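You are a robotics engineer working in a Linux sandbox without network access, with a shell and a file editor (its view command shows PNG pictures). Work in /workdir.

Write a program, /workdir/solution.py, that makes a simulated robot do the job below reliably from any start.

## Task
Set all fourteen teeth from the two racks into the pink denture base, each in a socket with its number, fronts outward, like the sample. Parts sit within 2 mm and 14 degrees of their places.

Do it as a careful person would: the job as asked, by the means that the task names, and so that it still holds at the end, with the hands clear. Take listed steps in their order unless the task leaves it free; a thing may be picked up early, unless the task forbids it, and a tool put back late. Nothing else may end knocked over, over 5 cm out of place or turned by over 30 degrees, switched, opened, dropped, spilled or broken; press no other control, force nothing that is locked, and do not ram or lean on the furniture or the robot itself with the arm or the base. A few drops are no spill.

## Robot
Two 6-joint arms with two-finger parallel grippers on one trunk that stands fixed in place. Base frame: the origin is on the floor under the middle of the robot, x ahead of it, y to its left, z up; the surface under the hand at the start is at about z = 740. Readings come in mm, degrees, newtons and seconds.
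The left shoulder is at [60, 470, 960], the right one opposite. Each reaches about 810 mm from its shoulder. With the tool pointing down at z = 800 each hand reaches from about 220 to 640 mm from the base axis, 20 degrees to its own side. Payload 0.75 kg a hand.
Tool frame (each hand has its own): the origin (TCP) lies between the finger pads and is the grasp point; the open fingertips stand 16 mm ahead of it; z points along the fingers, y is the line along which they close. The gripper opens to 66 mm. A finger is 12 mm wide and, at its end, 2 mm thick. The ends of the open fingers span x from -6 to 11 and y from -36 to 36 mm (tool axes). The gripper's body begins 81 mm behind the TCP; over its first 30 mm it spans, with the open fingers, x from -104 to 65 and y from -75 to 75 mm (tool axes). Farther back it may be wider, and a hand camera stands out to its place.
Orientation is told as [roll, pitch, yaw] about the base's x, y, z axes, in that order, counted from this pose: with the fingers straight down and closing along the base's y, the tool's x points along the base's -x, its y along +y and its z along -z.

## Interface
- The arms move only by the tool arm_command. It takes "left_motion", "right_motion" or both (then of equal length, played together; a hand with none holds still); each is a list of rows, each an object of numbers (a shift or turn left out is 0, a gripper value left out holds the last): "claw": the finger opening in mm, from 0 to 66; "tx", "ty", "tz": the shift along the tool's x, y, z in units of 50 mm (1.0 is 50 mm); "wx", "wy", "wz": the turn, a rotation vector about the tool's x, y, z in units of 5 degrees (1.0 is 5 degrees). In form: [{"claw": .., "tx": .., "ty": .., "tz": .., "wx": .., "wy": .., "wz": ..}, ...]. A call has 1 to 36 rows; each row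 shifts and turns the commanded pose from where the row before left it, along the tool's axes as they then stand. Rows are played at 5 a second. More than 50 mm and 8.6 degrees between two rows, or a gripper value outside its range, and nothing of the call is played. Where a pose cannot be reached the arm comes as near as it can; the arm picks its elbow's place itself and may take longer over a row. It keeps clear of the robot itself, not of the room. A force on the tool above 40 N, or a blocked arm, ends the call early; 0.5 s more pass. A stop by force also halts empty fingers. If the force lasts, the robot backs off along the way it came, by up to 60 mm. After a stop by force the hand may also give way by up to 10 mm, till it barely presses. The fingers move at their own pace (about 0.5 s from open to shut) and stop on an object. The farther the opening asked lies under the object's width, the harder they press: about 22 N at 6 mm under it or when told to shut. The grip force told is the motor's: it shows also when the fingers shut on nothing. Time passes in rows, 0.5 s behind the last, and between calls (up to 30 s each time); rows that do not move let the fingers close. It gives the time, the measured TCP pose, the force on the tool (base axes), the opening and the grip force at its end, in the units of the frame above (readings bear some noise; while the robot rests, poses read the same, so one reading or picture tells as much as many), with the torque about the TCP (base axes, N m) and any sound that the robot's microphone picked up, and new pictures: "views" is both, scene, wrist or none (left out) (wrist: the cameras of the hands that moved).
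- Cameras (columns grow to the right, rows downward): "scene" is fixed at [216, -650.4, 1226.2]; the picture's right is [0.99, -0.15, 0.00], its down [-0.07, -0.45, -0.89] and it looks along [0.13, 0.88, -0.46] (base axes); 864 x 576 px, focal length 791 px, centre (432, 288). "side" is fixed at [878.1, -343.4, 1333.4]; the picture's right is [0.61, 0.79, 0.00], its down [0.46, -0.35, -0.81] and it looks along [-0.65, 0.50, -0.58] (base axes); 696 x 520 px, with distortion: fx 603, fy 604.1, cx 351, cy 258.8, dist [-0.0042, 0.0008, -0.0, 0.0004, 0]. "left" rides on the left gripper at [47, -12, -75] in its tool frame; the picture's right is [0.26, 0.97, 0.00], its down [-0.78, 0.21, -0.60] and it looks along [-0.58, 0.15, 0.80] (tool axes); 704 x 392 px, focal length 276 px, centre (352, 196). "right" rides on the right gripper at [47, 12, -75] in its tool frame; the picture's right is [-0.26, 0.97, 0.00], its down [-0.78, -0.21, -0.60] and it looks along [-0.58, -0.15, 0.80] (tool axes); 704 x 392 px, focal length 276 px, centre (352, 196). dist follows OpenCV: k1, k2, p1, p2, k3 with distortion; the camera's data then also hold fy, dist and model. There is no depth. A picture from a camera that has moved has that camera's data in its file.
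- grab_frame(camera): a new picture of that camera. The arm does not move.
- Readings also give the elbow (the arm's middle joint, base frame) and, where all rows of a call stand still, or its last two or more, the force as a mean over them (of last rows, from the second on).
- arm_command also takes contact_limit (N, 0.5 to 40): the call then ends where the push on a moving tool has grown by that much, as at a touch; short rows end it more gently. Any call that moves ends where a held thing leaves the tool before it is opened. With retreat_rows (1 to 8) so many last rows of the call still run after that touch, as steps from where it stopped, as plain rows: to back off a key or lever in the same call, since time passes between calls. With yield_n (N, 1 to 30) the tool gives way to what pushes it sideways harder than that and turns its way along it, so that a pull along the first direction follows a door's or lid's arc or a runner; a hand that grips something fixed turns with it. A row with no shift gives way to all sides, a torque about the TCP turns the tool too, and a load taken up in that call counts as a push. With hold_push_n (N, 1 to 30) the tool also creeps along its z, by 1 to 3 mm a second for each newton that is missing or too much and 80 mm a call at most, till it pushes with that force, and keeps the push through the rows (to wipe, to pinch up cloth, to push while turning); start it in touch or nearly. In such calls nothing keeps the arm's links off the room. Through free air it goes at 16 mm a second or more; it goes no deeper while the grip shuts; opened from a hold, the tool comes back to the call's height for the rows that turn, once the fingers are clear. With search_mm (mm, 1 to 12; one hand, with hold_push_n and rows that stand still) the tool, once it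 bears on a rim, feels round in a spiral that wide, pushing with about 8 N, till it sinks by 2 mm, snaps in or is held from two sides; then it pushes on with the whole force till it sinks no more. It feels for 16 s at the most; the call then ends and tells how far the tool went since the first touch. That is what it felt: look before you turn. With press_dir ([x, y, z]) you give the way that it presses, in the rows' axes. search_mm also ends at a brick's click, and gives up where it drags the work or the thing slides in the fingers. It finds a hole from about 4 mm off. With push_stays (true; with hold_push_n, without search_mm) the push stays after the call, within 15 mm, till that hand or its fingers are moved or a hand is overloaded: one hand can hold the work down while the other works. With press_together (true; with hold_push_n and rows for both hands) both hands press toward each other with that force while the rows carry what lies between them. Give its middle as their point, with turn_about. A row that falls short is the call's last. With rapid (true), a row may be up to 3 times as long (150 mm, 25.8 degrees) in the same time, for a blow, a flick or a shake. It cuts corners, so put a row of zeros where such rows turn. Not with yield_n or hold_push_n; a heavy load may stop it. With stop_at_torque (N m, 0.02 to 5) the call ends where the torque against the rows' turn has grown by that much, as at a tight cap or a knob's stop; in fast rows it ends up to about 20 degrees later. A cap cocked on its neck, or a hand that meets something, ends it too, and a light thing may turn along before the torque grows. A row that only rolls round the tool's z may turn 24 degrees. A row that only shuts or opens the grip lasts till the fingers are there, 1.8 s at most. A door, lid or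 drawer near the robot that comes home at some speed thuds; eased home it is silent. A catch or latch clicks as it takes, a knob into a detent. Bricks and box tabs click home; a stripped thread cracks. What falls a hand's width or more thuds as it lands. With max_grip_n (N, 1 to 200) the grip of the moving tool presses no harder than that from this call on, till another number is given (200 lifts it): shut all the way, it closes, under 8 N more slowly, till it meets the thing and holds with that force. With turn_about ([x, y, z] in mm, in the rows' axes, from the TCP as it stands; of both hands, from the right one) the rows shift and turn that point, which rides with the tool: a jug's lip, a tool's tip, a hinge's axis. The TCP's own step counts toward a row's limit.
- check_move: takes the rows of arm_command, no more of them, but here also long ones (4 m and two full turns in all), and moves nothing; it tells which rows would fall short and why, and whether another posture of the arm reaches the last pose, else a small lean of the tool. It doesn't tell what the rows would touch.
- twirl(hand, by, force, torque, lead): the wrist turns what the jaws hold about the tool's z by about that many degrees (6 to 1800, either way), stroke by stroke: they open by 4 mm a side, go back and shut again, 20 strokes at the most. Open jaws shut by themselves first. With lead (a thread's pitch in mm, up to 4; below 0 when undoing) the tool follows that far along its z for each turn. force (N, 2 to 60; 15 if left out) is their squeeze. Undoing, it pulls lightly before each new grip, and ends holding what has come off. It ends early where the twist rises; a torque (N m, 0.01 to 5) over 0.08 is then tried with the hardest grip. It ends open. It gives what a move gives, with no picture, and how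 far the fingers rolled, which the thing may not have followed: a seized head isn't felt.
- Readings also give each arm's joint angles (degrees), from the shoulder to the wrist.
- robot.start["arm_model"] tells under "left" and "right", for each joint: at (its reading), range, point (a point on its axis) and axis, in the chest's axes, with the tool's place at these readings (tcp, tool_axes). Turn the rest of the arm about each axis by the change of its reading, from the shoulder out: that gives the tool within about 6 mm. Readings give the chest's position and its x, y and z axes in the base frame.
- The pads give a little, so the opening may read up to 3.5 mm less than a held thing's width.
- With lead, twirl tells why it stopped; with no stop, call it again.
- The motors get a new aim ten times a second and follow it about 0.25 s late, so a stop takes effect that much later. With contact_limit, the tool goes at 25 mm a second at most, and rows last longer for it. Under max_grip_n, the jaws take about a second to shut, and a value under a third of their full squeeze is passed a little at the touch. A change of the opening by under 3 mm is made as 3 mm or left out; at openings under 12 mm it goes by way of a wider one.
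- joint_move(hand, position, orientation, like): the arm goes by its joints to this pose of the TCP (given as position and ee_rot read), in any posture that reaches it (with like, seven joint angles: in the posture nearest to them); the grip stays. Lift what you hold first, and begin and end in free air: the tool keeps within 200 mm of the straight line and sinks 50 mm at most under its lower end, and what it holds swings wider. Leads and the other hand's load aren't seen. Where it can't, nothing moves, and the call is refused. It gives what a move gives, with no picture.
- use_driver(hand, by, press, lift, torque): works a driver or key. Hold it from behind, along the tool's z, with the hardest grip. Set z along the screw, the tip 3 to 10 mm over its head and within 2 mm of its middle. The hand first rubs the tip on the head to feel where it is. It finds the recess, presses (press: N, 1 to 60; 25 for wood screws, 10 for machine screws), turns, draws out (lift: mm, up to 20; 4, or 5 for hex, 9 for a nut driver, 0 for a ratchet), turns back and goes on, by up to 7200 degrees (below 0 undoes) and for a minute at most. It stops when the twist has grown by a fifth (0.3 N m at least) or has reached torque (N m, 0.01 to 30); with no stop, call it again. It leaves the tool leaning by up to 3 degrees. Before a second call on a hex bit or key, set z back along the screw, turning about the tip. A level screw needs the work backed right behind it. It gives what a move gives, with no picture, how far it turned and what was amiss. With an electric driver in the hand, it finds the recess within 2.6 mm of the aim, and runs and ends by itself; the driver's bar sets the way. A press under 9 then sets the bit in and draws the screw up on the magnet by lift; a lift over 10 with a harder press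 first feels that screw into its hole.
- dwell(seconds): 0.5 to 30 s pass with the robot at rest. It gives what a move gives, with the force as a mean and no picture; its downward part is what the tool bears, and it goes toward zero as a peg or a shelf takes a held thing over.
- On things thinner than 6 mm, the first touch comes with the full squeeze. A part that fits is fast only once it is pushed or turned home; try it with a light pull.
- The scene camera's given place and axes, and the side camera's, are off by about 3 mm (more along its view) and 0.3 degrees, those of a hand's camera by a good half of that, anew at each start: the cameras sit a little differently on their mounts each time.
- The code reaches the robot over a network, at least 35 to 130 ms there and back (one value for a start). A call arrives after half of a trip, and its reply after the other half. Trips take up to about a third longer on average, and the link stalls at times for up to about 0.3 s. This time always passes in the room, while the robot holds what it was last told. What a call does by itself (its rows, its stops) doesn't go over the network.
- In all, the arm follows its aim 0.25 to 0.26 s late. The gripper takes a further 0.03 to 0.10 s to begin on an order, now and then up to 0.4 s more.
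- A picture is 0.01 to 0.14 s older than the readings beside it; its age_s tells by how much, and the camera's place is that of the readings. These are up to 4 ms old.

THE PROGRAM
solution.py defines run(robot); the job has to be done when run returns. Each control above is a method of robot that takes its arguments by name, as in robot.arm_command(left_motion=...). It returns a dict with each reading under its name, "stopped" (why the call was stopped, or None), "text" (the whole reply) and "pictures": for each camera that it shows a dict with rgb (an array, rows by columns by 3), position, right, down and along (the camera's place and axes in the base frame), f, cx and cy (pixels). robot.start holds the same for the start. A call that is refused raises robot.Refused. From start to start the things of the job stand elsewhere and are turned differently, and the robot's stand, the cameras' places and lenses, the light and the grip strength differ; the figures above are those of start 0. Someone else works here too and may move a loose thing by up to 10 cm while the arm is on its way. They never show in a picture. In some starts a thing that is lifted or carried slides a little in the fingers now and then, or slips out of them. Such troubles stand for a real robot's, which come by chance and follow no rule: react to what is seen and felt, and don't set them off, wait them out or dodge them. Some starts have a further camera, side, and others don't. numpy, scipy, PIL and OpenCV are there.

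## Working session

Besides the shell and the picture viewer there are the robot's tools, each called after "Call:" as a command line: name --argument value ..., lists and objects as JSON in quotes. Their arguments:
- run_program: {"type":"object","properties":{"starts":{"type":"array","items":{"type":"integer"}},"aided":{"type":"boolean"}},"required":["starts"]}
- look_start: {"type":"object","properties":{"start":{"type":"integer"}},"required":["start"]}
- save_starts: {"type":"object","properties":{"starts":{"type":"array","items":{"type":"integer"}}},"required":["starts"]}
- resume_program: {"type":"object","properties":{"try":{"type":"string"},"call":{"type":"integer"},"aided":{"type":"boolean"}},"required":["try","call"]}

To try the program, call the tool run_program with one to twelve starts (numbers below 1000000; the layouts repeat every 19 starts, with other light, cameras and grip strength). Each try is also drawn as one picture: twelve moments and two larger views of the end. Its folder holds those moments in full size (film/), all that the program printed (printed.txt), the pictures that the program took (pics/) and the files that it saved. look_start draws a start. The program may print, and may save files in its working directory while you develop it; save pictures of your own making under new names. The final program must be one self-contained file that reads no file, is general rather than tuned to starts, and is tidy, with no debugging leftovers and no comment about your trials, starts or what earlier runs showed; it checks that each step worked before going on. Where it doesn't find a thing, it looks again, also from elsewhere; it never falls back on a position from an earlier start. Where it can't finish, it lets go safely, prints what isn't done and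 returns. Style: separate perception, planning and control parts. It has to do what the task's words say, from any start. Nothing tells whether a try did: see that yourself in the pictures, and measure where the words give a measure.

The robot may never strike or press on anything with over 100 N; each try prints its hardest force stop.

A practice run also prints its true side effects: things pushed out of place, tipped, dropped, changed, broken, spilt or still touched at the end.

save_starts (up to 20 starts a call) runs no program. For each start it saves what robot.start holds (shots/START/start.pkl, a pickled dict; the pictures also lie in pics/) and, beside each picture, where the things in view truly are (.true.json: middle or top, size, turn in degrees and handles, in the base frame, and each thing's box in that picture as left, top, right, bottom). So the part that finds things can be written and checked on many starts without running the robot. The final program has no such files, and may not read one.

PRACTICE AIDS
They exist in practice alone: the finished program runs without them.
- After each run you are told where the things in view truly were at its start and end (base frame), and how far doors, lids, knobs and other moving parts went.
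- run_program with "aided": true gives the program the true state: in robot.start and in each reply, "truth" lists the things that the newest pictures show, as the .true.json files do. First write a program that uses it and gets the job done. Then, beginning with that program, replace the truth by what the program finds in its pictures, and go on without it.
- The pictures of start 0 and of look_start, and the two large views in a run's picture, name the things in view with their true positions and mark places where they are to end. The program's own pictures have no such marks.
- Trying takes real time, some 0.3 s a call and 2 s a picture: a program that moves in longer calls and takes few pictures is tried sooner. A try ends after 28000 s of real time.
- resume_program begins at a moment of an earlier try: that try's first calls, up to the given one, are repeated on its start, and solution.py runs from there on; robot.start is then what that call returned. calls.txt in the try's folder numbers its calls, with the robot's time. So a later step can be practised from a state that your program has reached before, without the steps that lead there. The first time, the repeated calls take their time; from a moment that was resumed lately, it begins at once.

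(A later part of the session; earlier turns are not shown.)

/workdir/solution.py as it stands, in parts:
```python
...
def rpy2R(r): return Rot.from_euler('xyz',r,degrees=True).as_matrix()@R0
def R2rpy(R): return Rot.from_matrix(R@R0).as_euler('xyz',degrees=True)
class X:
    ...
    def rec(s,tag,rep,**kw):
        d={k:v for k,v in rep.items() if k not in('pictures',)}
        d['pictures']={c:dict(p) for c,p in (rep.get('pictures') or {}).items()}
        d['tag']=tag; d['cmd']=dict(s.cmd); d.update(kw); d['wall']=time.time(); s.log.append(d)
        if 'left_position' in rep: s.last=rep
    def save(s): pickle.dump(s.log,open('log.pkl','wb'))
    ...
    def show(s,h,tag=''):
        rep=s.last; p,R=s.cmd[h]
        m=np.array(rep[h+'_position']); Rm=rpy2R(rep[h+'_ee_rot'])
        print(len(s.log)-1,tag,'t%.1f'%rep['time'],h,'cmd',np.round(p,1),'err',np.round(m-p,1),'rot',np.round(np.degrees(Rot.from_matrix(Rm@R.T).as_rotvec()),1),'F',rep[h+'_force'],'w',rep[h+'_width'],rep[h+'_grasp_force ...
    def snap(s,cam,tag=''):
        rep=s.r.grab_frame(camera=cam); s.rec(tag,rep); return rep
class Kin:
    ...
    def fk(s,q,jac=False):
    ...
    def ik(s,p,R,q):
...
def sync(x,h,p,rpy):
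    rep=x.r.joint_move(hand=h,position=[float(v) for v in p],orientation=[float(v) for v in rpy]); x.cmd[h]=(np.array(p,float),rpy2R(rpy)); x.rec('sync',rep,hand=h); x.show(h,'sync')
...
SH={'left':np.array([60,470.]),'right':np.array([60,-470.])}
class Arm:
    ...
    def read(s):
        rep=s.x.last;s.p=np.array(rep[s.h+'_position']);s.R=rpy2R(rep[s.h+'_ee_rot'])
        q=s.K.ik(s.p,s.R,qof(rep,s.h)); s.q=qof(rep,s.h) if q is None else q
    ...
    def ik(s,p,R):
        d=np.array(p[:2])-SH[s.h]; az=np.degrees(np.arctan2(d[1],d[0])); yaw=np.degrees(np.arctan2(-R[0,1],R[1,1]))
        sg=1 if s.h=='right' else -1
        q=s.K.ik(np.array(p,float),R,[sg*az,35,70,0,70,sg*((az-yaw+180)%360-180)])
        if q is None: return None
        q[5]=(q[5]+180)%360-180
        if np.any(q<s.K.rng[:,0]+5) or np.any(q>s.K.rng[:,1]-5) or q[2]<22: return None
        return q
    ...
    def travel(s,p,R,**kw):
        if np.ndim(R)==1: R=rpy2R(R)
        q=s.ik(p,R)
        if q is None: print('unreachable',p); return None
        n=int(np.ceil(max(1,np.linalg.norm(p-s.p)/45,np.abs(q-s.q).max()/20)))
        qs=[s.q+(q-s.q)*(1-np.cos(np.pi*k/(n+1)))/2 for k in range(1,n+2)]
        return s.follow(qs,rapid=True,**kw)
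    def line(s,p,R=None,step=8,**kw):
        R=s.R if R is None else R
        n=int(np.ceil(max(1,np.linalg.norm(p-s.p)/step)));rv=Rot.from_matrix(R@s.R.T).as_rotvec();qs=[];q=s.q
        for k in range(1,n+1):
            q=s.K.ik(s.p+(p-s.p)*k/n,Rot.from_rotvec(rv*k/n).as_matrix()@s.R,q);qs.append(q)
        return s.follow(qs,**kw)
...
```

```bash
cd /workdir; ls; ls dev runs out; cat dev/mk.sh; cat dev/base.py; cat dev/arm.py
```

```text
dev
out
pics
runs
shots
solution.py
start0
dev:
a1.py
a10.py
a11.py
a2.py
a3.py
a4.py
a5.py
a6.py
a7.py
a8.py
a9.py
a9b.py
arm.py
base.py
bs.py
e1.py
e2.py
e3.py
e4.py
kin.py
mk.sh
mont.py
summ.py
v.py

out:
a.png
basefit.pkl
cal.pkl
cal7.pkl
calx.pkl
m0.png
m12.png
m18.png
m6.png

runs:
002_start1
003_start0
004_start0
005_start0
005_start6
005_start7
006_start7
#!/bin/bash
cd /workdir/dev; cat base.py arm.py $(for f in "$@"; do echo $f.py; done) > /workdir/solution.py
import numpy as np, pickle, time, os, sys
from scipy.spatial.transform import Rotation as Rot
R0=np.diag([-1.,1,-1])
def rpy2R(r): return Rot.from_euler('xyz',r,degrees=True).as_matrix()@R0
def R2rpy(R): return Rot.from_matrix(R@R0).as_euler('xyz',degrees=True)
class X:
    def __init__(s,robot):
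        s.r=robot; s.last=robot.start; s.log=[]
        s.cmd={h:(np.array(s.last[h+'_position'],float),rpy2R(s.last[h+'_ee_rot'])) for h in('left','right')}
        s.rec('start',s.last)
    def rec(s,tag,rep,**kw):
        d={k:v for k,v in rep.items() if k not in('pictures',)}
        d['pictures']={c:dict(p) for c,p in (rep.get('pictures') or {}).items()}
        d['tag']=tag; d['cmd']=dict(s.cmd); d.update(kw); d['wall']=time.time(); s.log.append(d)
        if 'left_position' in rep: s.last=rep
    def save(s): pickle.dump(s.log,open('log.pkl','wb'))
    def rows(s,h,p,R,step=30,rstep=8,n=None):
        p0,Ra=s.cmd[h]; p=np.array(p,float)
        rv=Rot.from_matrix(Ra.T@R).as_rotvec()
        n=n or int(max(1,np.ceil(np.linalg.norm(p-p0)/step),np.ceil(np.degrees(np.linalg.norm(rv))/rstep)))
        out=[]
        for i in range(n):
            Ri=Ra@Rot.from_rotvec(rv*i/n).as_matrix()
            t=Ri.T@(p-p0)/n/50; w=np.degrees(rv)/n/5
            out.append(dict(tx=t[0],ty=t[1],tz=t[2],wx=w[0],wy=w[1],wz=w[2]))
        return [{k:float(v) for k,v in r.items()} for r in out]
    def go(s,h,p,R=None,claw=None,views=None,tag='',hold=0,step=30,rstep=8,n=None,quiet=False,**kw):
        if R is None: R=s.cmd[h][1]
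        elif np.ndim(R)==1: R=rpy2R(R)
        rows=s.rows(h,p,R,step,rstep,n)+[{'tx':0.0} for _ in range(hold)]
        if claw is not None:
            for r in rows: r['claw']=float(claw)
        s.cmd[h]=(np.array(p,float),R)
        while rows:
            part,rows=rows[:36],rows[36:]
            a={h+'_motion':part}; a.update(kw)
            if views and not rows: a['views']=views
            rep=s.r.arm_command(**a)
            s.rec(tag,rep,hand=h)
        if not quiet: s.show(h,tag)
        return rep
    def show(s,h,tag=''):
        rep=s.last; p,R=s.cmd[h]
        m=np.array(rep[h+'_position']); Rm=rpy2R(rep[h+'_ee_rot'])
        print(len(s.log)-1,tag,'t%.1f'%rep['time'],h,'cmd',np.round(p,1),'err',np.round(m-p,1),'rot',np.round(np.degrees(Rot.from_matrix(Rm@R.T).as_rotvec()),1),'F',rep[h+'_force'],'w',rep[h+'_width'],rep[h+'_grasp_force'],rep['stopped'] or '')
    def snap(s,cam,tag=''):
        rep=s.r.grab_frame(camera=cam); s.rec(tag,rep); return rep
class Kin:
    J=[0,1,3,4,5,6]
    def __init__(s,model,chest):
        s.at=np.array(model['at'])[s.J]; s.rng=np.array(model['range'])[s.J]
        s.pt=np.array(model['point'])[s.J]+chest; ax=np.array(model['axis'])[s.J]; s.ax=ax/np.linalg.norm(ax,axis=1)[:,None]
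        s.p0=np.array(model['tcp'])+chest; s.R0=Rot.from_matrix(np.array(model['tool_axes']).T).as_matrix()
    def fk(s,q,jac=False):
        R=np.eye(3);t=np.zeros(3);A=[];P=[]
        Rs=Rot.from_rotvec(s.ax*np.radians(q-s.at)[:,None]).as_matrix()
        for a,p,Ri in zip(s.ax,s.pt,Rs):
            A.append(R@a);P.append(R@p+t)
            t=t+R@(p-Ri@p);R=R@Ri
        p=R@s.p0+t;R=R@s.R0
        if not jac: return p,R
        A=np.array(A);P=np.array(P)
        return p,R,np.vstack([np.cross(A,p-P).T,A.T])*np.pi/180
    def ik(s,p,R,q):
        q=np.array(q,float)
        for i in range(40):
            pp,RR,J=s.fk(q,True)
            e=np.r_[p-pp,Rot.from_matrix(R@RR.T).as_rotvec()*200]
            if np.abs(e).max()<1e-3: return q
            J[3:]*=200
            d=np.linalg.solve(J.T@J+1e-4*np.eye(6),J.T@e)
            q+=d*min(1,20/np.abs(d).max())
        return None
def kins(robot): return {h:Kin(robot.start['arm_model'][h],np.array([0,0,960.])) for h in('left','right')}
def qof(rep,h): return np.array(rep[h+'_joint angles'])[Kin.J]
def sync(x,h,p,rpy):
    rep=x.r.joint_move(hand=h,position=[float(v) for v in p],orientation=[float(v) for v in rpy]); x.cmd[h]=(np.array(p,float),rpy2R(rpy)); x.rec('sync',rep,hand=h); x.show(h,'sync')
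def qgo(x,h,K,qs,tag='',**kw):
    rows=[]
    for q in qs:
        p,R=K.fk(q); rows+=x.rows(h,p,R); x.cmd[h]=(p,R)
    rep=x.r.arm_command(**{h+'_motion':rows},**kw); x.rec(tag,rep,hand=h,qc=np.array(qs[-1])); return rep
SH={'left':np.array([60,470.]),'right':np.array([60,-470.])}
class Arm:
    def __init__(s,x,h):
        s.x=x;s.h=h;s.K=Kin(x.r.start['arm_model'][h],np.array([0,0,960.]))
        s.band=np.array([.15,1.2,.4,.15,.27,.12]); s.bias=np.zeros(6)
        s.read()
    def read(s):
        rep=s.x.last;s.p=np.array(rep[s.h+'_position']);s.R=rpy2R(rep[s.h+'_ee_rot'])
        q=s.K.ik(s.p,s.R,qof(rep,s.h)); s.q=qof(rep,s.h) if q is None else q
    def mid(s,q):
        p,R,J=s.K.fk(q,True); r=-J[2]*180/np.pi
        return s.bias+np.array([0,.0030*r[1],.0015*r[2],0,0,0])
    def ik(s,p,R):
        d=np.array(p[:2])-SH[s.h]; az=np.degrees(np.arctan2(d[1],d[0])); yaw=np.degrees(np.arctan2(-R[0,1],R[1,1]))
        sg=1 if s.h=='right' else -1
        q=s.K.ik(np.array(p,float),R,[sg*az,35,70,0,70,sg*((az-yaw+180)%360-180)])
        if q is None: return None
        q[5]=(q[5]+180)%360-180
        if np.any(q<s.K.rng[:,0]+5) or np.any(q>s.K.rng[:,1]-5) or q[2]<22: return None
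        return q
    def send(s,qs,claw=None,tag='',rapid=False,**kw):
        x=s.x;h=s.h;rows=[]
        for q in qs:
            p,R=s.K.fk(q); rows+=x.rows(h,p,R,*((140,24) if rapid else (48,8.4))); x.cmd[h]=(p,R)
        if claw is not None: rows[0]['claw']=float(claw)
        if rapid: kw['rapid']=True
        views=kw.pop('views',None)
        while rows:
            part,rows=rows[:36],rows[36:]
            if views and not rows: kw['views']=views
            rep=x.r.arm_command(**{h+'_motion':part},**kw); x.rec(tag,rep,hand=h,qc=np.array(qs[-1]),q0=s.q.copy(),qt=getattr(s,'qt',None))
            if rep['stopped'] or 'reach' in rep['text']: print('STOP',rep['stopped'],[l for l in rep['text'].split('\n') if 'reach' in l])
        s.read(); return rep
    def follow(s,qs,hold=1,**kw):
        out=[];prev=s.q;d=np.zeros(6)
        for q in qs:
            dq=q-prev;d=np.where(np.abs(dq)>.1,np.sign(dq),np.clip(d+dq/.1,-1,1));prev=q
            out.append(q-s.mid(q)+d*s.band)
        s.qt=qs[-1]
        return s.send(out+[out[-1]]*hold,**kw)
    def travel(s,p,R,**kw):
        if np.ndim(R)==1: R=rpy2R(R)
        q=s.ik(p,R)
        if q is None: print('unreachable',p); return None
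        n=int(np.ceil(max(1,np.linalg.norm(p-s.p)/45,np.abs(q-s.q).max()/20)))
        qs=[s.q+(q-s.q)*(1-np.cos(np.pi*k/(n+1)))/2 for k in range(1,n+2)]
        return s.follow(qs,rapid=True,**kw)
    def line(s,p,R=None,step=8,**kw):
        R=s.R if R is None else R
        n=int(np.ceil(max(1,np.linalg.norm(p-s.p)/step)));rv=Rot.from_matrix(R@s.R.T).as_rotvec();qs=[];q=s.q
        for k in range(1,n+1):
            q=s.K.ik(s.p+(p-s.p)*k/n,Rot.from_rotvec(rv*k/n).as_matrix()@s.R,q);qs.append(q)
        return s.follow(qs,**kw)
def truth(x,name): return [t for t in x.r.start['truth'] if t['name']==name]
```

```bash
cd /workdir; cat dev/v.py; cat dev/bs.py; cat dev/a5.py; cat dev/a9.py; cat dev/e4.py; cat dev/mont.py
```

```text
import cv2
from scipy.optimize import least_squares
from scipy import ndimage as ndi
np.set_printoptions(suppress=True,linewidth=200,precision=2,formatter={'float':lambda v:'%6.2f'%v})
TEETH=('central incisor','lateral incisor','canine','premolar','molar')
def camRT(P): 
    return Rot.from_matrix(np.array([P['right'],P['down'],P['along']]).T).as_matrix(),np.array(P['position'],float)
def proj(P,R,t,X):
    c=(np.atleast_2d(X)-t)@R
    return np.c_[P['cx']+P['f']*c[:,0]/c[:,2],P['cy']+P['f']*c[:,1]/c[:,2]]-0.5,c[:,2]
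def blobs(rgb):
    a=cv2.GaussianBlur(rgb.astype(np.float32),(0,0),0.8)+6
    y=np.log(a[...,1]/a[...,2]); bg=cv2.medianBlur(np.clip(y*400+128,0,255).astype(np.uint8),31).astype(np.float32); y=y-(bg-128)/400
    m=(y>0.06)&(a[...,1]>35)&(a[...,0]<1.2*a[...,1])&(a[...,0]>0.97*a[...,1])
    n,lab,st,c=cv2.connectedComponentsWithStats(m.astype(np.uint8))
    return [(c[i],st[i,4]) for i in range(1,n) if 8<st[i,4]<900]
def alltruth(L):
    th={}
    for d in L:
        for t in d.get('truth',[]): th[(t['name'],tuple(t['centre']))]=t
    return list(th.values())
def pert(R,t,x): return Rot.from_rotvec(np.radians(x[:3])).as_matrix()@R,t+x[3:6]
SOCK=np.array([[4.4,-23.9,12,5.9,6.1,4.3],[11.5,-21,33,4.9,4.8,3.4],[17,-15.9,53,6.3,4.9,3.5],[20.8,-9.5,63,7,4,4],[23.5,-2.7,71,6.7,4.1,4.1],[25.8,5.9,81,8,7.1,7.1],[27,16.2,88,8,7.1,7.1]])
def sock_edges(S):
    pts=[];nrm=[];idx=[]
    for side in(1,-1):
        for k,(x,y,a,d,wf,wb) in enumerate(S):
            a=np.radians(a);n=np.array([np.sin(a),-np.cos(a)]);t=np.array([np.cos(a),np.sin(a)]);c=np.array([x,y])
            C=[c+n*d/2-t*wf/2,c+n*d/2+t*wf/2,c-n*d/2+t*wb/2,c-n*d/2-t*wb/2]
            for i in range(4):
                p,q=C[i],C[(i+1)%4];e=(q-p)/np.linalg.norm(q-p);m=np.array([e[1],-e[0]])
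                for u in(.25,.42,.58,.75):
                    pts.append((p+(q-p)*u)*[side,1]);nrm.append(m*[side,1]);idx.append(k+(7 if side<0 else 0))
    z=np.zeros((len(pts),1))
    return np.c_[pts,z],np.c_[nrm,z],np.array(idx)
def edge_search(P,F,R,t,X,Nn,rng):
    uv,z=proj(P,R,t,X);T=np.c_[-Nn[:,1],Nn[:,0],Nn[:,2]*0];u2,_=proj(P,R,t,X+T*.1);e=u2-uv;e/=np.linalg.norm(e,axis=1)[:,None]
    n=np.c_[e[:,1],-e[:,0]];n*=np.sign(((proj(P,R,t,X+Nn*.1)[0]-uv)*n).sum(1))[:,None]
    s=np.arange(-rng-1,rng+1.01,.25);g=uv[:,None]+s[None,:,None]*n[:,None]
    v=ndi.map_coordinates(F,[g[...,1],g[...,0]],order=1,mode='nearest')
    d=v[:,6:]-v[:,:-6];s=s[3:-3];j=np.clip(d.argmax(1),1,len(s)-2);i=np.arange(len(j))
    a,b,c=d[i,j-1],d[i,j],d[i,j+1];off=s[j]+.25*np.clip((a-c)/(2*(a-2*b+c)-1e-9),-1,1)
    ok=(b>10)&(j>1)&(j<len(s)-2)&(uv[:,0]>4)&(uv[:,1]>4)&(uv[:,0]<F.shape[1]-5)&(uv[:,1]<F.shape[0]-5)&(v.min(1)>3)
    return uv+off[:,None]*n,n,ok
def featpink(rgb):
    a=cv2.GaussianBlur(rgb.astype(np.float32),(0,0),.6); return a[...,0]-a[...,1]
def fit_base(P,R,t,S,rngs=(5,3,2,1.5,1.5)):
    # R,t camera in base-local frame
    F=featpink(P['rgb']);X,Nn,_=sock_edges(S)
    for rng in rngs:
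        m,n,ok=edge_search(P,F,R,t,X,Nn,rng)
        if ok.sum()<20: return None
        def f(x):
            Rw=Rot.from_rotvec(np.radians(x[:3])).as_matrix()
            return np.r_[((proj(P,Rw@R,Rw@t+x[3:],X[ok])[0]-m[ok])*n[ok]).sum(1),x*.01]
        r=least_squares(f,np.zeros(6),loss='cauchy',f_scale=rng/5);x=r.x;Rw=Rot.from_rotvec(np.radians(x[:3])).as_matrix();R,t=Rw@R,Rw@t+x[3:]
    return R,t,m,n,ok,r.fun[:-6]
def coarse_base(P,R,t,S,span=10):
    F=featpink(P['rgb']);X,Nn,_=sock_edges(S);best=None
    g=np.arange(-span,span+.1,.7)
    for dz in(-8,-4,0,4,8):
      for yaw in range(-9,10,3):
        Rw=Rot.from_euler('z',yaw,degrees=True).as_matrix();tt=Rw@t*(1+dz/np.linalg.norm(t))
        a=proj(P,Rw@R,tt,X[::2]+Nn[::2]*.8)[0];b=proj(P,Rw@R,tt,X[::2]-Nn[::2]*.8)[0]
        Kk=np.zeros(F.shape,np.float32)
        for p,sg in((a,1),(b,-1)):
            p=np.round(p).astype(int);m=(p[:,0]>=0)&(p[:,0]<704)&(p[:,1]>=0)&(p[:,1]<392);np.add.at(Kk,(p[m,1],p[m,0]),sg)
        M=40;sc=cv2.matchTemplate(cv2.copyMakeBorder(F,M,M,M,M,cv2.BORDER_REPLICATE),Kk,cv2.TM_CCORR);_,v,_,loc=cv2.minMaxLoc(sc)
        if best is None or v>best[0]: best=(v,Rw@R,tt,np.array(loc)-M)
    _,R,t,d=best;z=(-t@R)[2]
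    return R,t-R@np.r_[d*z/P['f'],0]
exec(open('dev/base.py').read());exec(open('dev/v.py').read())
cal=pickle.load(open('out/cal.pkl','rb'))
def model(K,d,h,x):
    q=qof(d,h);P=d['pictures'][h];R,t=camRT(P)
    p0,R0_,J=K.fk(q,True); g=-J[2]*180/np.pi/500
    dq=x[:6]+np.array([0,x[6]*g[1],x[7]*g[2],x[8]*g[3],x[9]*g[4],0])
    if 'q0' in d: dq=dq+x[10:16]*np.sign(d['qt']-d['q0'])
    p1,R1=K.fk(q+dq)
    Rc=R0_.T@R; tc=R0_.T@(t-p0)
    return R1@Rot.from_rotvec(np.radians(x[16:19])).as_matrix()@Rc, p1+R1@(tc+x[19:22])+x[22:25]
if __name__=='__main__':
  res={}
  for s in(0,6,7):
    L=pickle.load(open(f'runs/005_start{s}/log.pkl','rb'))
    for h in('left','right'):
        K=Kin(L[0]['arm_model'][h],np.array([0,0,960.])); C=[c for c in cal if c[0]==s and c[2]==h]
        for name,sig in (('off',[5]*6+[1e-3]*10+[.2]*3+[1.5]*3+[1e-3]*3),('off+rot',[5]*6+[1e-3]*10+[3]*3+[5]*3+[1e-3]*3),('off+flex',[5]*6+[3]*4+[1e-3]*6+[.2]*3+[1.5]*3+[1e-3]*3),('all',[5]*6+[3]*4+[.5]*6+[3]*3+[5]*3+[5]*3)):
            sig=np.array(sig)
            f=lambda z:np.concatenate([(proj(L[c[1]]['pictures'][h],*model(K,L[c[1]],h,z*sig),c[3])[0]-c[4]).ravel() for c in C]+[z*.5])
            r=least_squares(f,np.zeros(25),loss='soft_l1');x=r.x*sig
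            print(s,h,name,'%.2f'%np.sqrt(np.mean(r.fun[:-25]**2)),x[sig>1e-2] if name in('all','off+rot') else '')
        res[s,h]=x
  pickle.dump(res,open('out/calx.pkl','wb'))
exec(open('dev/base.py').read());exec(open('dev/v.py').read());exec(open('dev/bs.py').read())
S,V=pickle.load(open('out/basefit.pkl','rb'));cal=pickle.load(open('out/cal.pkl','rb'))
def rv(w): return Rot.from_rotvec(w).as_matrix()
def fkb(K,Q,dq,tilt,dp):
    n=len(Q);R=np.tile(np.eye(3),(n,1,1));t=np.zeros((n,3))
    for j in range(6):
        Ri=rv(K.ax[j]*np.radians(Q[:,j]+dq[:,j]-K.at[j])[:,None]);Ri=rv(np.radians(tilt[j]))@Ri
        t=t+np.einsum('nij,nj->ni',R,K.pt[j]+dp[j]-Ri@K.pt[j]);R=R@Ri
    return R@K.p0+t,R@K.R0
G={'off':(6,5),'flex':(6,2),'gain':(6,2),'sin':(12,1),'tilt':(18,1),'dp':(18,2),'crot':(3,.2),'ctr':(3,1.5),'base':(4,.4),'scale':(1,.005),'teeth':(42,.3)}
for s in(0,6,7):
    L=pickle.load(open(f'runs/005_start{s}/log.pkl','rb'));h='left';K=Kin(L[0]['arm_model'][h],np.array([0,0,960.]))
    W=[v for v in V if v[0]==s]; C=[c for c in cal if c[0]==s and c[2]==h]
    T=np.array([t['centre'] for t in alltruth(L) if t['name'] in TEETH]);T[:,2]=749.5
    I=[v[1] for v in W]+[c[1] for c in C];Q=np.array([qof(L[i],h) for i in I]);g=np.array([-K.fk(q,True)[2][2]*180/np.pi/500 for q in Q])
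    p0,R0_=fkb(K,Q,Q*0,np.zeros((6,3)),np.zeros((6,3)));cams=[camRT(L[i]['pictures'][h]) for i in I]
    Rc=np.array([a.T@c[0] for a,c in zip(R0_,cams)]);tc=np.array([a.T@(c[1]-p) for a,p,c in zip(R0_,p0,cams)])
    ti=[[int(np.linalg.norm(T-p,axis=1).argmin()) for p in c[3]] for c in C];P=L[I[0]]['pictures'][h]
    for extra in([],['flex'],['gain'],['sin'],['tilt'],['dp'],['flex','gain'],['flex','tilt'],['flex','dp'],['flex','sin','gain','tilt','dp']):
        use=['off','crot','ctr','base','scale','teeth']+extra
        def un(z):
            o={};k=0
            for n,(m,sg) in G.items():
                o[n]=z[k:k+m]*sg if n in use else np.zeros(m);k+=m*(n in use)
            return o
        def errs(z):
            x=un(z);r=np.radians(Q);dq=x['off']+x['flex']*g+x['gain']*(Q-Q.mean(0))/100+x['sin'][:6]*np.sin(r)+x['sin'][6:]*np.cos(r)
            p,R=fkb(K,Q,dq,x['tilt'].reshape(6,3),x['dp'].reshape(6,3));t=p+np.einsum('nij,nj->ni',R,tc+x['ctr']);R=R@rv(np.radians(x['crot']))@Rc;o=[]
            Rb=rv([0,0,np.radians(x['base'][3])])@W[0][9];tb=W[0][10]+x['base'][:3]
            Rm=Rb@np.array([v[3] for v in W]);tm=np.array([v[4] for v in W])@Rb.T*(1+x['scale'])+tb;Rw=R[:len(W)]@Rm.transpose(0,2,1)
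            o=np.c_[np.degrees(Rot.from_matrix(Rw).as_rotvec()),np.einsum('nij,nj->ni',Rw,tb-tm)+t[:len(W)]-tb]
            TT=T+x['teeth'].reshape(-1,3)[:len(T)]
            return o,[(proj(P,R[len(W)+k],t[len(W)+k],TT[ti[k]])[0]-c[4]) for k,c in enumerate(C)]
        def f(z):
            o,e=errs(z);return np.r_[(o/[.4,.4,.1,.12,.12,.15]).ravel(),np.concatenate(e).ravel()/.4,z]
        r=least_squares(f,np.zeros(sum(G[n][0] for n in use)),loss='soft_l1',max_nfev=25);o,e=errs(r.x);x=un(r.x)
        print(s,extra,'cost %.0f'%r.cost,np.sqrt((o**2).mean(0))[3:],'%.2f'%np.median(np.abs(np.concatenate(e))),x['off'],x['scale']*100,x[extra[0]] if len(extra)==1 and G[extra[0]][0]<7 else '')
def run(robot):
    x=X(robot); t0=time.time()
    sys.stdout=open('out.txt','w')
    try:
        sync(x,'left',[330,400,950],[0,0,0]);sync(x,'right',[330,-400,950],[0,0,0])
        h='left';A=Arm(x,h);az=np.radians(-47);u=np.array([np.cos(az),np.sin(az),0]);o=np.array([60,470,900.])
        rs=list(range(300,581,40))
        for r in rs+rs[::-2][1:]:
            A.travel(o+u*r,[0,0,-47],views='wrist',tag='cal',hold=3)
        for t in range(-24,25,8):
            A.travel(o+u*450,[0,t,-47],views='wrist',tag='cal',hold=3)
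        for t in range(-24,25,8):
            A.travel(o+u*450,[t,0,-47],views='wrist',tag='cal',hold=3)
        for z in (980,940,860,820):
            A.travel(o+u*450+[0,0,z-900],[0,0,-47],views='wrist',tag='cal',hold=3)
        A.travel(o+u*450,[0,0,-47]);A.travel(o+u*300,[0,0,-47],views='wrist',tag='cal',hold=1)
        A.travel(o+u*580,[0,0,-47],views='wrist',tag='cal',hold=1)
    finally:
        x.save(); print('wall',time.time()-t0); sys.stdout.flush()
import sys
from PIL import Image, ImageDraw
# usage: mont.py out cols scale [crop l,t,r,b|-] files...
out,cols,sc,crop=sys.argv[1],int(sys.argv[2]),float(sys.argv[3]),sys.argv[4]
ims=[]
for f in sys.argv[5:]:
    im=Image.open(f).convert('RGB')
    if crop!='-': im=im.crop(tuple(map(int,crop.split(','))))
    im=im.resize((int(im.width*sc),int(im.height*sc)),Image.BICUBIC)
    ImageDraw.Draw(im).text((3,3),f.split('/')[-1][:-4],fill=(255,255,0)); ims.append(im)
w=max(i.width for i in ims);h=max(i.height for i in ims)
W=Image.new('RGB',(w*cols,h*((len(ims)+cols-1)//cols)))
for i,im in enumerate(ims): W.paste(im,((i%cols)*w,(i//cols)*h))
W.save(out)
```

View /workdir/start0/pics/000_scene.png

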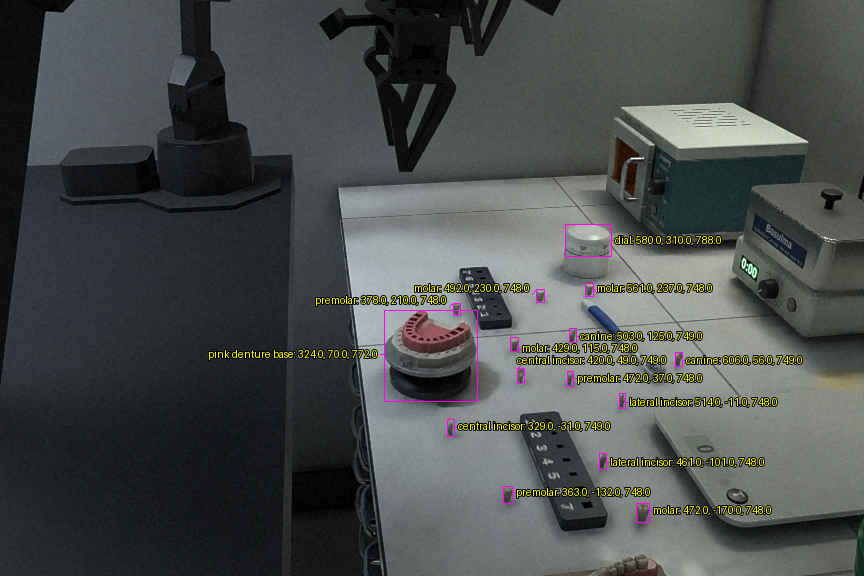

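```bash
cd /workdir; python3 - <<'E'
import pickle,json,numpy as np
np.set_printoptions(suppress=True,precision=2,linewidth=200)
r=pickle.load(open('out/calx.pkl','rb'))
for h in('left','right'): print(h,r[0,h].round(3).tolist())
L=pickle.load(open('runs/005_start0/log.pkl','rb'))
for t in L[0]['truth']: print(t)
print(L[0]['arm_model']['left'])
print(L[3]['text'])
E
```

```text
left [0.152, -0.476, 0.524, -0.543, -0.169, -0.822, 0.114, -0.263, 0.031, 0.334, 0.002, 0.009, 0.008, -0.016, 0.006, -0.004, -0.129, -0.181, -0.103, 1.271, -0.689, -2.246, -0.308, -0.232, -0.569]
right [-0.579, -0.315, 0.747, 2.01, 0.803, 0.227, 0.287, -1.258, 0.6, 1.641, -0.025, -0.032, 0.018, -0.005, 0.027, -0.012, -0.024, -0.15, -1.09, 1.302, -0.372, -0.068, 2.711, -2.436, 0.713]
{'name': 'pink denture base', 'centre': [324.0, 70.0, 772.0], 'size': [100.0, 100.0, 64.0], 'yaw': -43.0, 'tilt': 0, 'foot_top_z': [740.0, 804.0]}
{'name': 'central incisor', 'centre': [329.0, -31.0, 749.0], 'size': [7.0, 6.0, 17.0], 'yaw': 78.0, 'tilt': 0, 'foot_top_z': [740.0, 757.0]}
{'name': 'lateral incisor', 'centre': [514.0, -11.0, 748.0], 'size': [5.0, 6.0, 16.0], 'yaw': -126.0, 'tilt': 0, 'foot_top_z': [740.0, 756.0]}
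{'name': 'canine', 'centre': [606.0, 56.0, 749.0], 'size': [7.0, 7.0, 18.0], 'yaw': 53.0, 'tilt': 0, 'foot_top_z': [740.0, 758.0]}
{'name': 'premolar', 'centre': [378.0, 210.0, 748.0], 'size': [6.0, 8.0, 16.0], 'yaw': 68.0, 'tilt': 0, 'foot_top_z': [740.0, 756.0]}
{'name': 'premolar', 'centre': [376.0, 165.0, 748.0], 'size': [6.0, 8.0, 16.0], 'yaw': 129.0, 'tilt': 0, 'foot_top_z': [740.0, 756.0]}
{'name': 'molar', 'centre': [492.0, 230.0, 748.0], 'size': [9.0, 10.0, 15.0], 'yaw': -69.0, 'tilt': 0, 'foot_top_z': [740.0, 755.0]}
{'name': 'molar', 'centre': [561.0, 237.0, 748.0], 'size': [9.0, 10.0, 15.0], 'yaw': 3.0, 'tilt': 0, 'foot_top_z': [740.0, 755.0]}
{'name': 'central incisor', 'centre': [420.0, 49.0, 749.0], 'size': [7.0, 6.0, 17.0], 'yaw': -174.0, 'tilt': 0, 'foot_top_z': [740.0, 757.0]}
{'name': 'lateral incisor', 'centre': [461.0, -101.0, 748.0], 'size': [5.0, 6.0, 16.0], 'yaw': 70.0, 'tilt': 0, 'foot_top_z': [740.0, 756.0]}
{'name': 'canine', 'centre': [503.0, 125.0, 749.0], 'size': [7.0, 7.0, 18.0], 'yaw': 90.0, 'tilt': 0, 'foot_top_z': [740.0, 758.0]}
{'name': 'premolar', 'centre': [363.0, -132.0, 748.0], 'size': [6.0, 8.0, 16.0], 'yaw': -72.0, 'tilt': 0, 'foot_top_z': [740.0, 756.0]}
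{'name': 'premolar', 'centre': [472.0, 37.0, 748.0], 'size': [6.0, 8.0, 16.0], 'yaw': -15.0, 'tilt': 0, 'foot_top_z': [740.0, 756.0]}
{'name': 'molar', 'centre': [429.0, 115.0, 748.0], 'size': [9.0, 10.0, 15.0], 'yaw': 7.0, 'tilt': 0, 'foot_top_z': [740.0, 755.0]}
{'name': 'molar', 'centre': [472.0, -170.0, 748.0], 'size': [9.0, 10.0, 15.0], 'yaw': -104.0, 'tilt': 0, 'foot_top_z': [740.0, 755.0]}
{'name': 'dial', 'centre': [580.0, 310.0, 788.0], 'moves': 'turns', 'axis': [0.0, 0.0, -1.0], 'pivot': [580.0, 310.0, 779.0], 'now': 0.0, 'shut_open': [0.0, 355.0]}
{'at': [25.32, 6.71, 0.0, 80.79, -0.01, 93.09, 25.17], 'range': [[-175.0, 175.0], [-104.0, 70.0], [0.0, 0.0], [2.0, 178.0], [-175.0, 175.0], [-105.0, 126.0], [-175.0, 175.0]], 'point': [[60.0, 470.0, -48.0], [60.0, 470.0, 0.0], [60.0, 470.0, 0.0], [145.1, 429.7, 291.0], [325.8, 344.3, 299.7], [416.1, 301.5, 304.1], [415.1, 302.0, 199.3]], 'axis': [[0.0, 0.0, -1.0], [0.4277, 0.9039, 0.0], [0.0, 0.0, 0.0], [0.4277, 0.9039, 0.0], [-0.9031, 0.4273, -0.0436], [0.4277, 0.9039, 0.0001], [0.0093, -0.0045, 0.9999]], 'slides': [False, False, False, False, False, False, False], 'tcp': [414.3, 302.4, 104.3], 'tool_axes': [[-1.0, 0.0017, 0.0085], [0.0018, 1.0, 0.0045], [-0.0085, 0.0045, -1.0]]}
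time: 6.9
left_position: [438.8, 54.2, 864.1]
left_ee_rot: [9.7, 22.0, -165.2]
left_force: [-5.6, 8.9, 1.5]
left_torque: [0.16, 0.22, 0.12]
left_width: 66.0
left_grasp_force: 0.1
left_joint angles: [53.4, 36.4, 0.0, 77.1, -21.3, 50.7, -102.4]
left_elbow: [194.8, 288.9, 1166.0]
right_position: [328.9, -399.6, 942.9]
right_ee_rot: [-0.4, 1.3, -0.1]
right_force: [6.8, 2.5, 0.6]
right_torque: [-0.06, 0.22, -0.04]
right_width: 66.0
right_grasp_force: 0.0
right_joint angles: [14.7, -9.5, 0.0, 123.7, -0.1, 67.2, 14.8]
right_elbow: [69.0, -467.9, 1265.7]
left joints allow a turn about the tool's z of: [70.0, -270.0]
chest position: [0.1, -0.1, 959.9]
chest axes: [[1.0, 0.0, 0.0], [0.0, 1.0, 0.0], [0.0, 0.0, 1.0]]
```

```bash
cd /workdir; cat > dev/e5.py <<'E'
CAL={'left':[0.152,-0.476,0.524,-0.543,-0.169,-0.822,0.114,-0.263,0.031,0.334,0,0,0,0,0,0,-0.129,-0.181,-0.103,1.271,-0.689,-2.246,-0.308,-0.232,-0.569],
'right':[-0.579,-0.315,0.747,2.01,0.803,0.227,0.287,-1.258,0.6,1.641,0,0,0,0,0,0,-0.024,-0.15,-1.09,1.302,-0.372,-0.068,2.711,-2.436,0.713]}
class TArm(Arm):
    def dq(s,q):
        x=np.array(CAL[s.h]);g=-s.K.fk(q,True)[2][2]*180/np.pi/500
        return x[:6]+np.r_[0,x[6:10]*g[1:5],0]
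    def true(s):
        p,R=s.K.fk(s.q+s.dq(s.q));return p+CAL[s.h][22:25],R
    def inv(s,p,R,q0=None):
        p=np.array(p)-CAL[s.h][22:25]
        q=s.ik(p,R) if q0 is None else s.K.ik(p,R,q0)
        return s.K.fk(q-s.dq(q))
    def fine(s,p,R,tol=.7,n=4):
        pr,Rr=s.inv(p,R,s.q)
        for i in range(n):
            s.line(pr,Rr,hold=1,tag='fine'); e=s.p-pr; print('  fine',np.round(e,1),np.round(np.degrees(Rot.from_matrix(s.R@Rr.T).as_rotvec()),1))
            if np.abs(e).max()<tol: break
def Rz(a): return Rot.from_euler('z',a,degrees=True).as_matrix()
def run(robot):
    x=X(robot); t0=time.time()
    sys.stdout=open('out.txt','w')
    T=[t for t in robot.start['truth'] if 'size' in t][1:]
    try:
        sync(x,'left',[330,400,950],[0,0,0]);sync(x,'right',[330,-400,950],[0,0,0])
        for h,o,idx in(('left','right',(7,9,3,4,5,6)),('right','left',(8,10,13))):
            sg=1 if o=='right' else -1
            az=np.radians(60*sg);z=np.array([np.cos(az),np.sin(az),0]);xx=np.array([np.sin(az),-np.cos(az),0])*sg
            Ro=np.c_[xx,np.cross(z,xx),z]
            A=TArm(x,h);B=TArm(x,o)
            po=np.array([370,60*sg,920.])
            p,R=B.inv(po,Ro,np.array([60,30,110,60,-40,30.])*[1,1,1,1,1,1]) if False else (po,Ro)
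            rep=robot.arm_command(**{o+'_motion':[{'claw':0.0}]})
            sync(x,o,p,R2rpy(R));B.read();print(B.q)
            pb,Rb=B.true();cam=pb+Rb@[47,12*sg,-75]
            d=Rb@np.array([-.3,-.08*sg,1]);show=cam+d/np.linalg.norm(d)*42+[0,0,4]
            print('show',show)
            for i in idx:
                t=T[i];c=np.array(t['centre']);top=t['foot_top_z'][1]
                d=c[:2]-SH[h];azt=np.degrees(np.arctan2(d[1],d[0]))
                yaw=azt+(t['yaw']-azt+90)%180-90;R=rpy2R([0,0,yaw])
                print(i,t['name'],'yaw',yaw,t['yaw'])
                A.travel(*A.inv([*A.true()[0][:2],900],A.true()[1],A.q)) if False else None
                A.travel(*A.inv([c[0],c[1],top+16+50],R),claw=20,tag='over',views='wrist',hold=2)
                A.fine([c[0],c[1],top+16+6],R,n=2);x.snap(h,'pre')
                A.fine([c[0],c[1],top+16-5],R);x.snap(h,'pre2')
                x.rec('grip',robot.arm_command(**{h+'_motion':[{'claw':0.0},{'claw':0.0}]},views='wrist'),hand=h,i=i);A.read();print('grip',x.last[h+'_width'],x.last[h+'_grasp_force'],np.round(A.true()[0]-[c[0],c[1],top+16],1))
                pg,Rg=A.true()
                A.line(A.p+[0,0,40],step=15,views='wrist',tag='lift')
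                back=show+[0,0,16]+np.array([30,-40*sg,0])*0
                d=show[:2]-SH[h];az0=np.degrees(np.arctan2(d[1],d[0]))
                A.travel(*A.inv([c[0],c[1],1010],R))
                A.travel(*A.inv(show+[0,0,16+75],rpy2R([0,0,az0])))
                A.line(A.inv(show+[0,0,16],rpy2R([0,0,az0]))[0],step=20)
                for k,a in enumerate((-150,-120,-90,-60,-30,0,30,60,90,120,150) if i not in(4,6,10,13) else (-90,-30,30,90)):
                    A.travel(*A.inv(show+[0,0,16],rpy2R([0,0,az0+a])),hold=2,tag='roll');x.snap(o,'show%d'%i)
                A.travel(*A.inv(show+[0,0,16],rpy2R([0,0,az0])))
                A.line(A.p+[0,0,75],step=20)
                A.travel(*A.inv([c[0],c[1],1010],R));A.travel(*A.inv([c[0],c[1],top+16+30],R))
                A.fine(pg+[0,0,.5],Rg,n=2)
                x.rec('open',robot.arm_command(**{h+'_motion':[{'claw':20.0},{'claw':20.0}]},views='wrist'),hand=h);A.read()
                A.line(A.p+[0,0,60],step=15);sys.stdout.flush()
            A.travel(np.array([330,-400*sg*-1,950.]),[0,0,0])
            sync(x,o,[330,-400*sg,950],[0,0,0])
    finally:
        x.save(); print('wall',time.time()-t0); sys.stdout.flush()
E
dev/mk.sh e5; python3 - <<'E'
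exec(open('/workdir/solution.py').read())
L=pickle.load(open('/workdir/runs/005_start0/log.pkl','rb'))
for o,sg in(('right',1),('left',-1)):
    K=Kin(L[0]['arm_model'][o],np.array([0,0,960.]))
    az=np.radians(60*sg);z=np.array([np.cos(az),np.sin(az),0]);xx=np.array([np.sin(az),-np.cos(az),0])*sg
    Ro=np.c_[xx,np.cross(z,xx),z];po=np.array([370,60*sg,920.])
    print(K.ik(po,Ro,[60,30,110,0,-40,90]),R2rpy(Ro), po+Ro@[47,12*sg,-75])
E
```

```text
[ 59.53441797  38.25744658 104.44582622  -0.51222371 -52.70727954
 270.26498592] [-90.   0. 150.] [373.20319398 -28.45190528 908.        ]
[ 59.53035262  38.23479025 104.48284179  -0.53291093 -52.72029528
 270.26800567] [  90.    0. -150.] [373.20319398  28.45190528 908.        ]
```

```bash
cd /workdir; python3 - <<'E'
s=open('dev/e5.py').read()
a=s.index("            po=np.array");b=s.index("    finally:")
s=s[:a]+'''            po=np.array([370,110*sg,900.])
            rep=robot.arm_command(**{o+'_motion':[{'claw':0.0}]})
            sync(x,o,po-z*220,R2rpy(Ro));B.read();print(B.q)
            B.line(po,Ro,step=30)
            pb,Rb=B.true();cam=pb+Rb@[47,12*sg,-75]
            d=Rb@np.array([-.3,-.08*sg,1]);show=cam+d/np.linalg.norm(d)*42+[0,0,4]
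            print('show',show);B.line(po-z*220,Ro,step=30)
            for i in idx:
                t=T[i];c=np.array(t['centre']);top=t['foot_top_z'][1]
                d=c[:2]-SH[h];azt=np.degrees(np.arctan2(d[1],d[0]))
                yaw=azt+(t['yaw']-azt+90)%180-90;R=rpy2R([0,0,yaw])
                print(i,t['name'],'yaw',yaw,t['yaw'])
                A.travel(*A.inv([c[0],c[1],880],R),claw=20,tag='over',views='wrist',hold=2)
                A.line(A.inv([c[0],c[1],top+16+10],R)[0],step=15,views='wrist',tag='pre')
                A.fine([c[0],c[1],top+16+4],R,n=2);x.snap(h,'pre')
                A.fine([c[0],c[1],top+16-5],R);x.snap(h,'pre2')
                x.rec('grip',robot.arm_command(**{h+'_motion':[{'claw':0.0},{'claw':0.0}]},views='wrist'),hand=h,i=i);A.read();print('grip',x.last[h+'_width'],x.last[h+'_grasp_force'],np.round(A.true()[0]-[c[0],c[1],top+16],1))
                pg,Rg=A.true()
                A.line(A.p+[0,0,110],step=15,views='wrist',tag='lift')
                d=show[:2]-SH[h];az0=np.degrees(np.arctan2(d[1],d[0]))
                A.travel(*A.inv(show+[0,0,16],rpy2R([0,0,az0])))
                B.line(po,Ro,step=30)
                for k,a in enumerate((-150,-120,-90,-60,-30,0,30,60,90,120,150) if i not in(4,6,10,13) else (-90,-30,30,90)):
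                    A.travel(*A.inv(show+[0,0,16],rpy2R([0,0,az0+a])),hold=2,tag='roll');x.snap(o,'show%d'%i)
                B.line(po-z*220,Ro,step=30)
                A.travel(*A.inv([c[0],c[1],880],R));A.line(A.inv([c[0],c[1],top+16+10],R)[0],step=15)
                A.fine(pg+[0,0,.5],Rg,n=2)
                x.rec('open',robot.arm_command(**{h+'_motion':[{'claw':20.0},{'claw':20.0}]},views='wrist'),hand=h);A.read()
                A.line(A.p+[0,0,110],step=15);sys.stdout.flush()
            A.travel(np.array([330,400*sg,950.]),[0,0,0])
            sync(x,o,[330,-400*sg,950],[0,0,0])
'''+s[b:]
open('dev/e5.py','w').write(s)
E
dev/mk.sh e5
```

```text
(no output)
```

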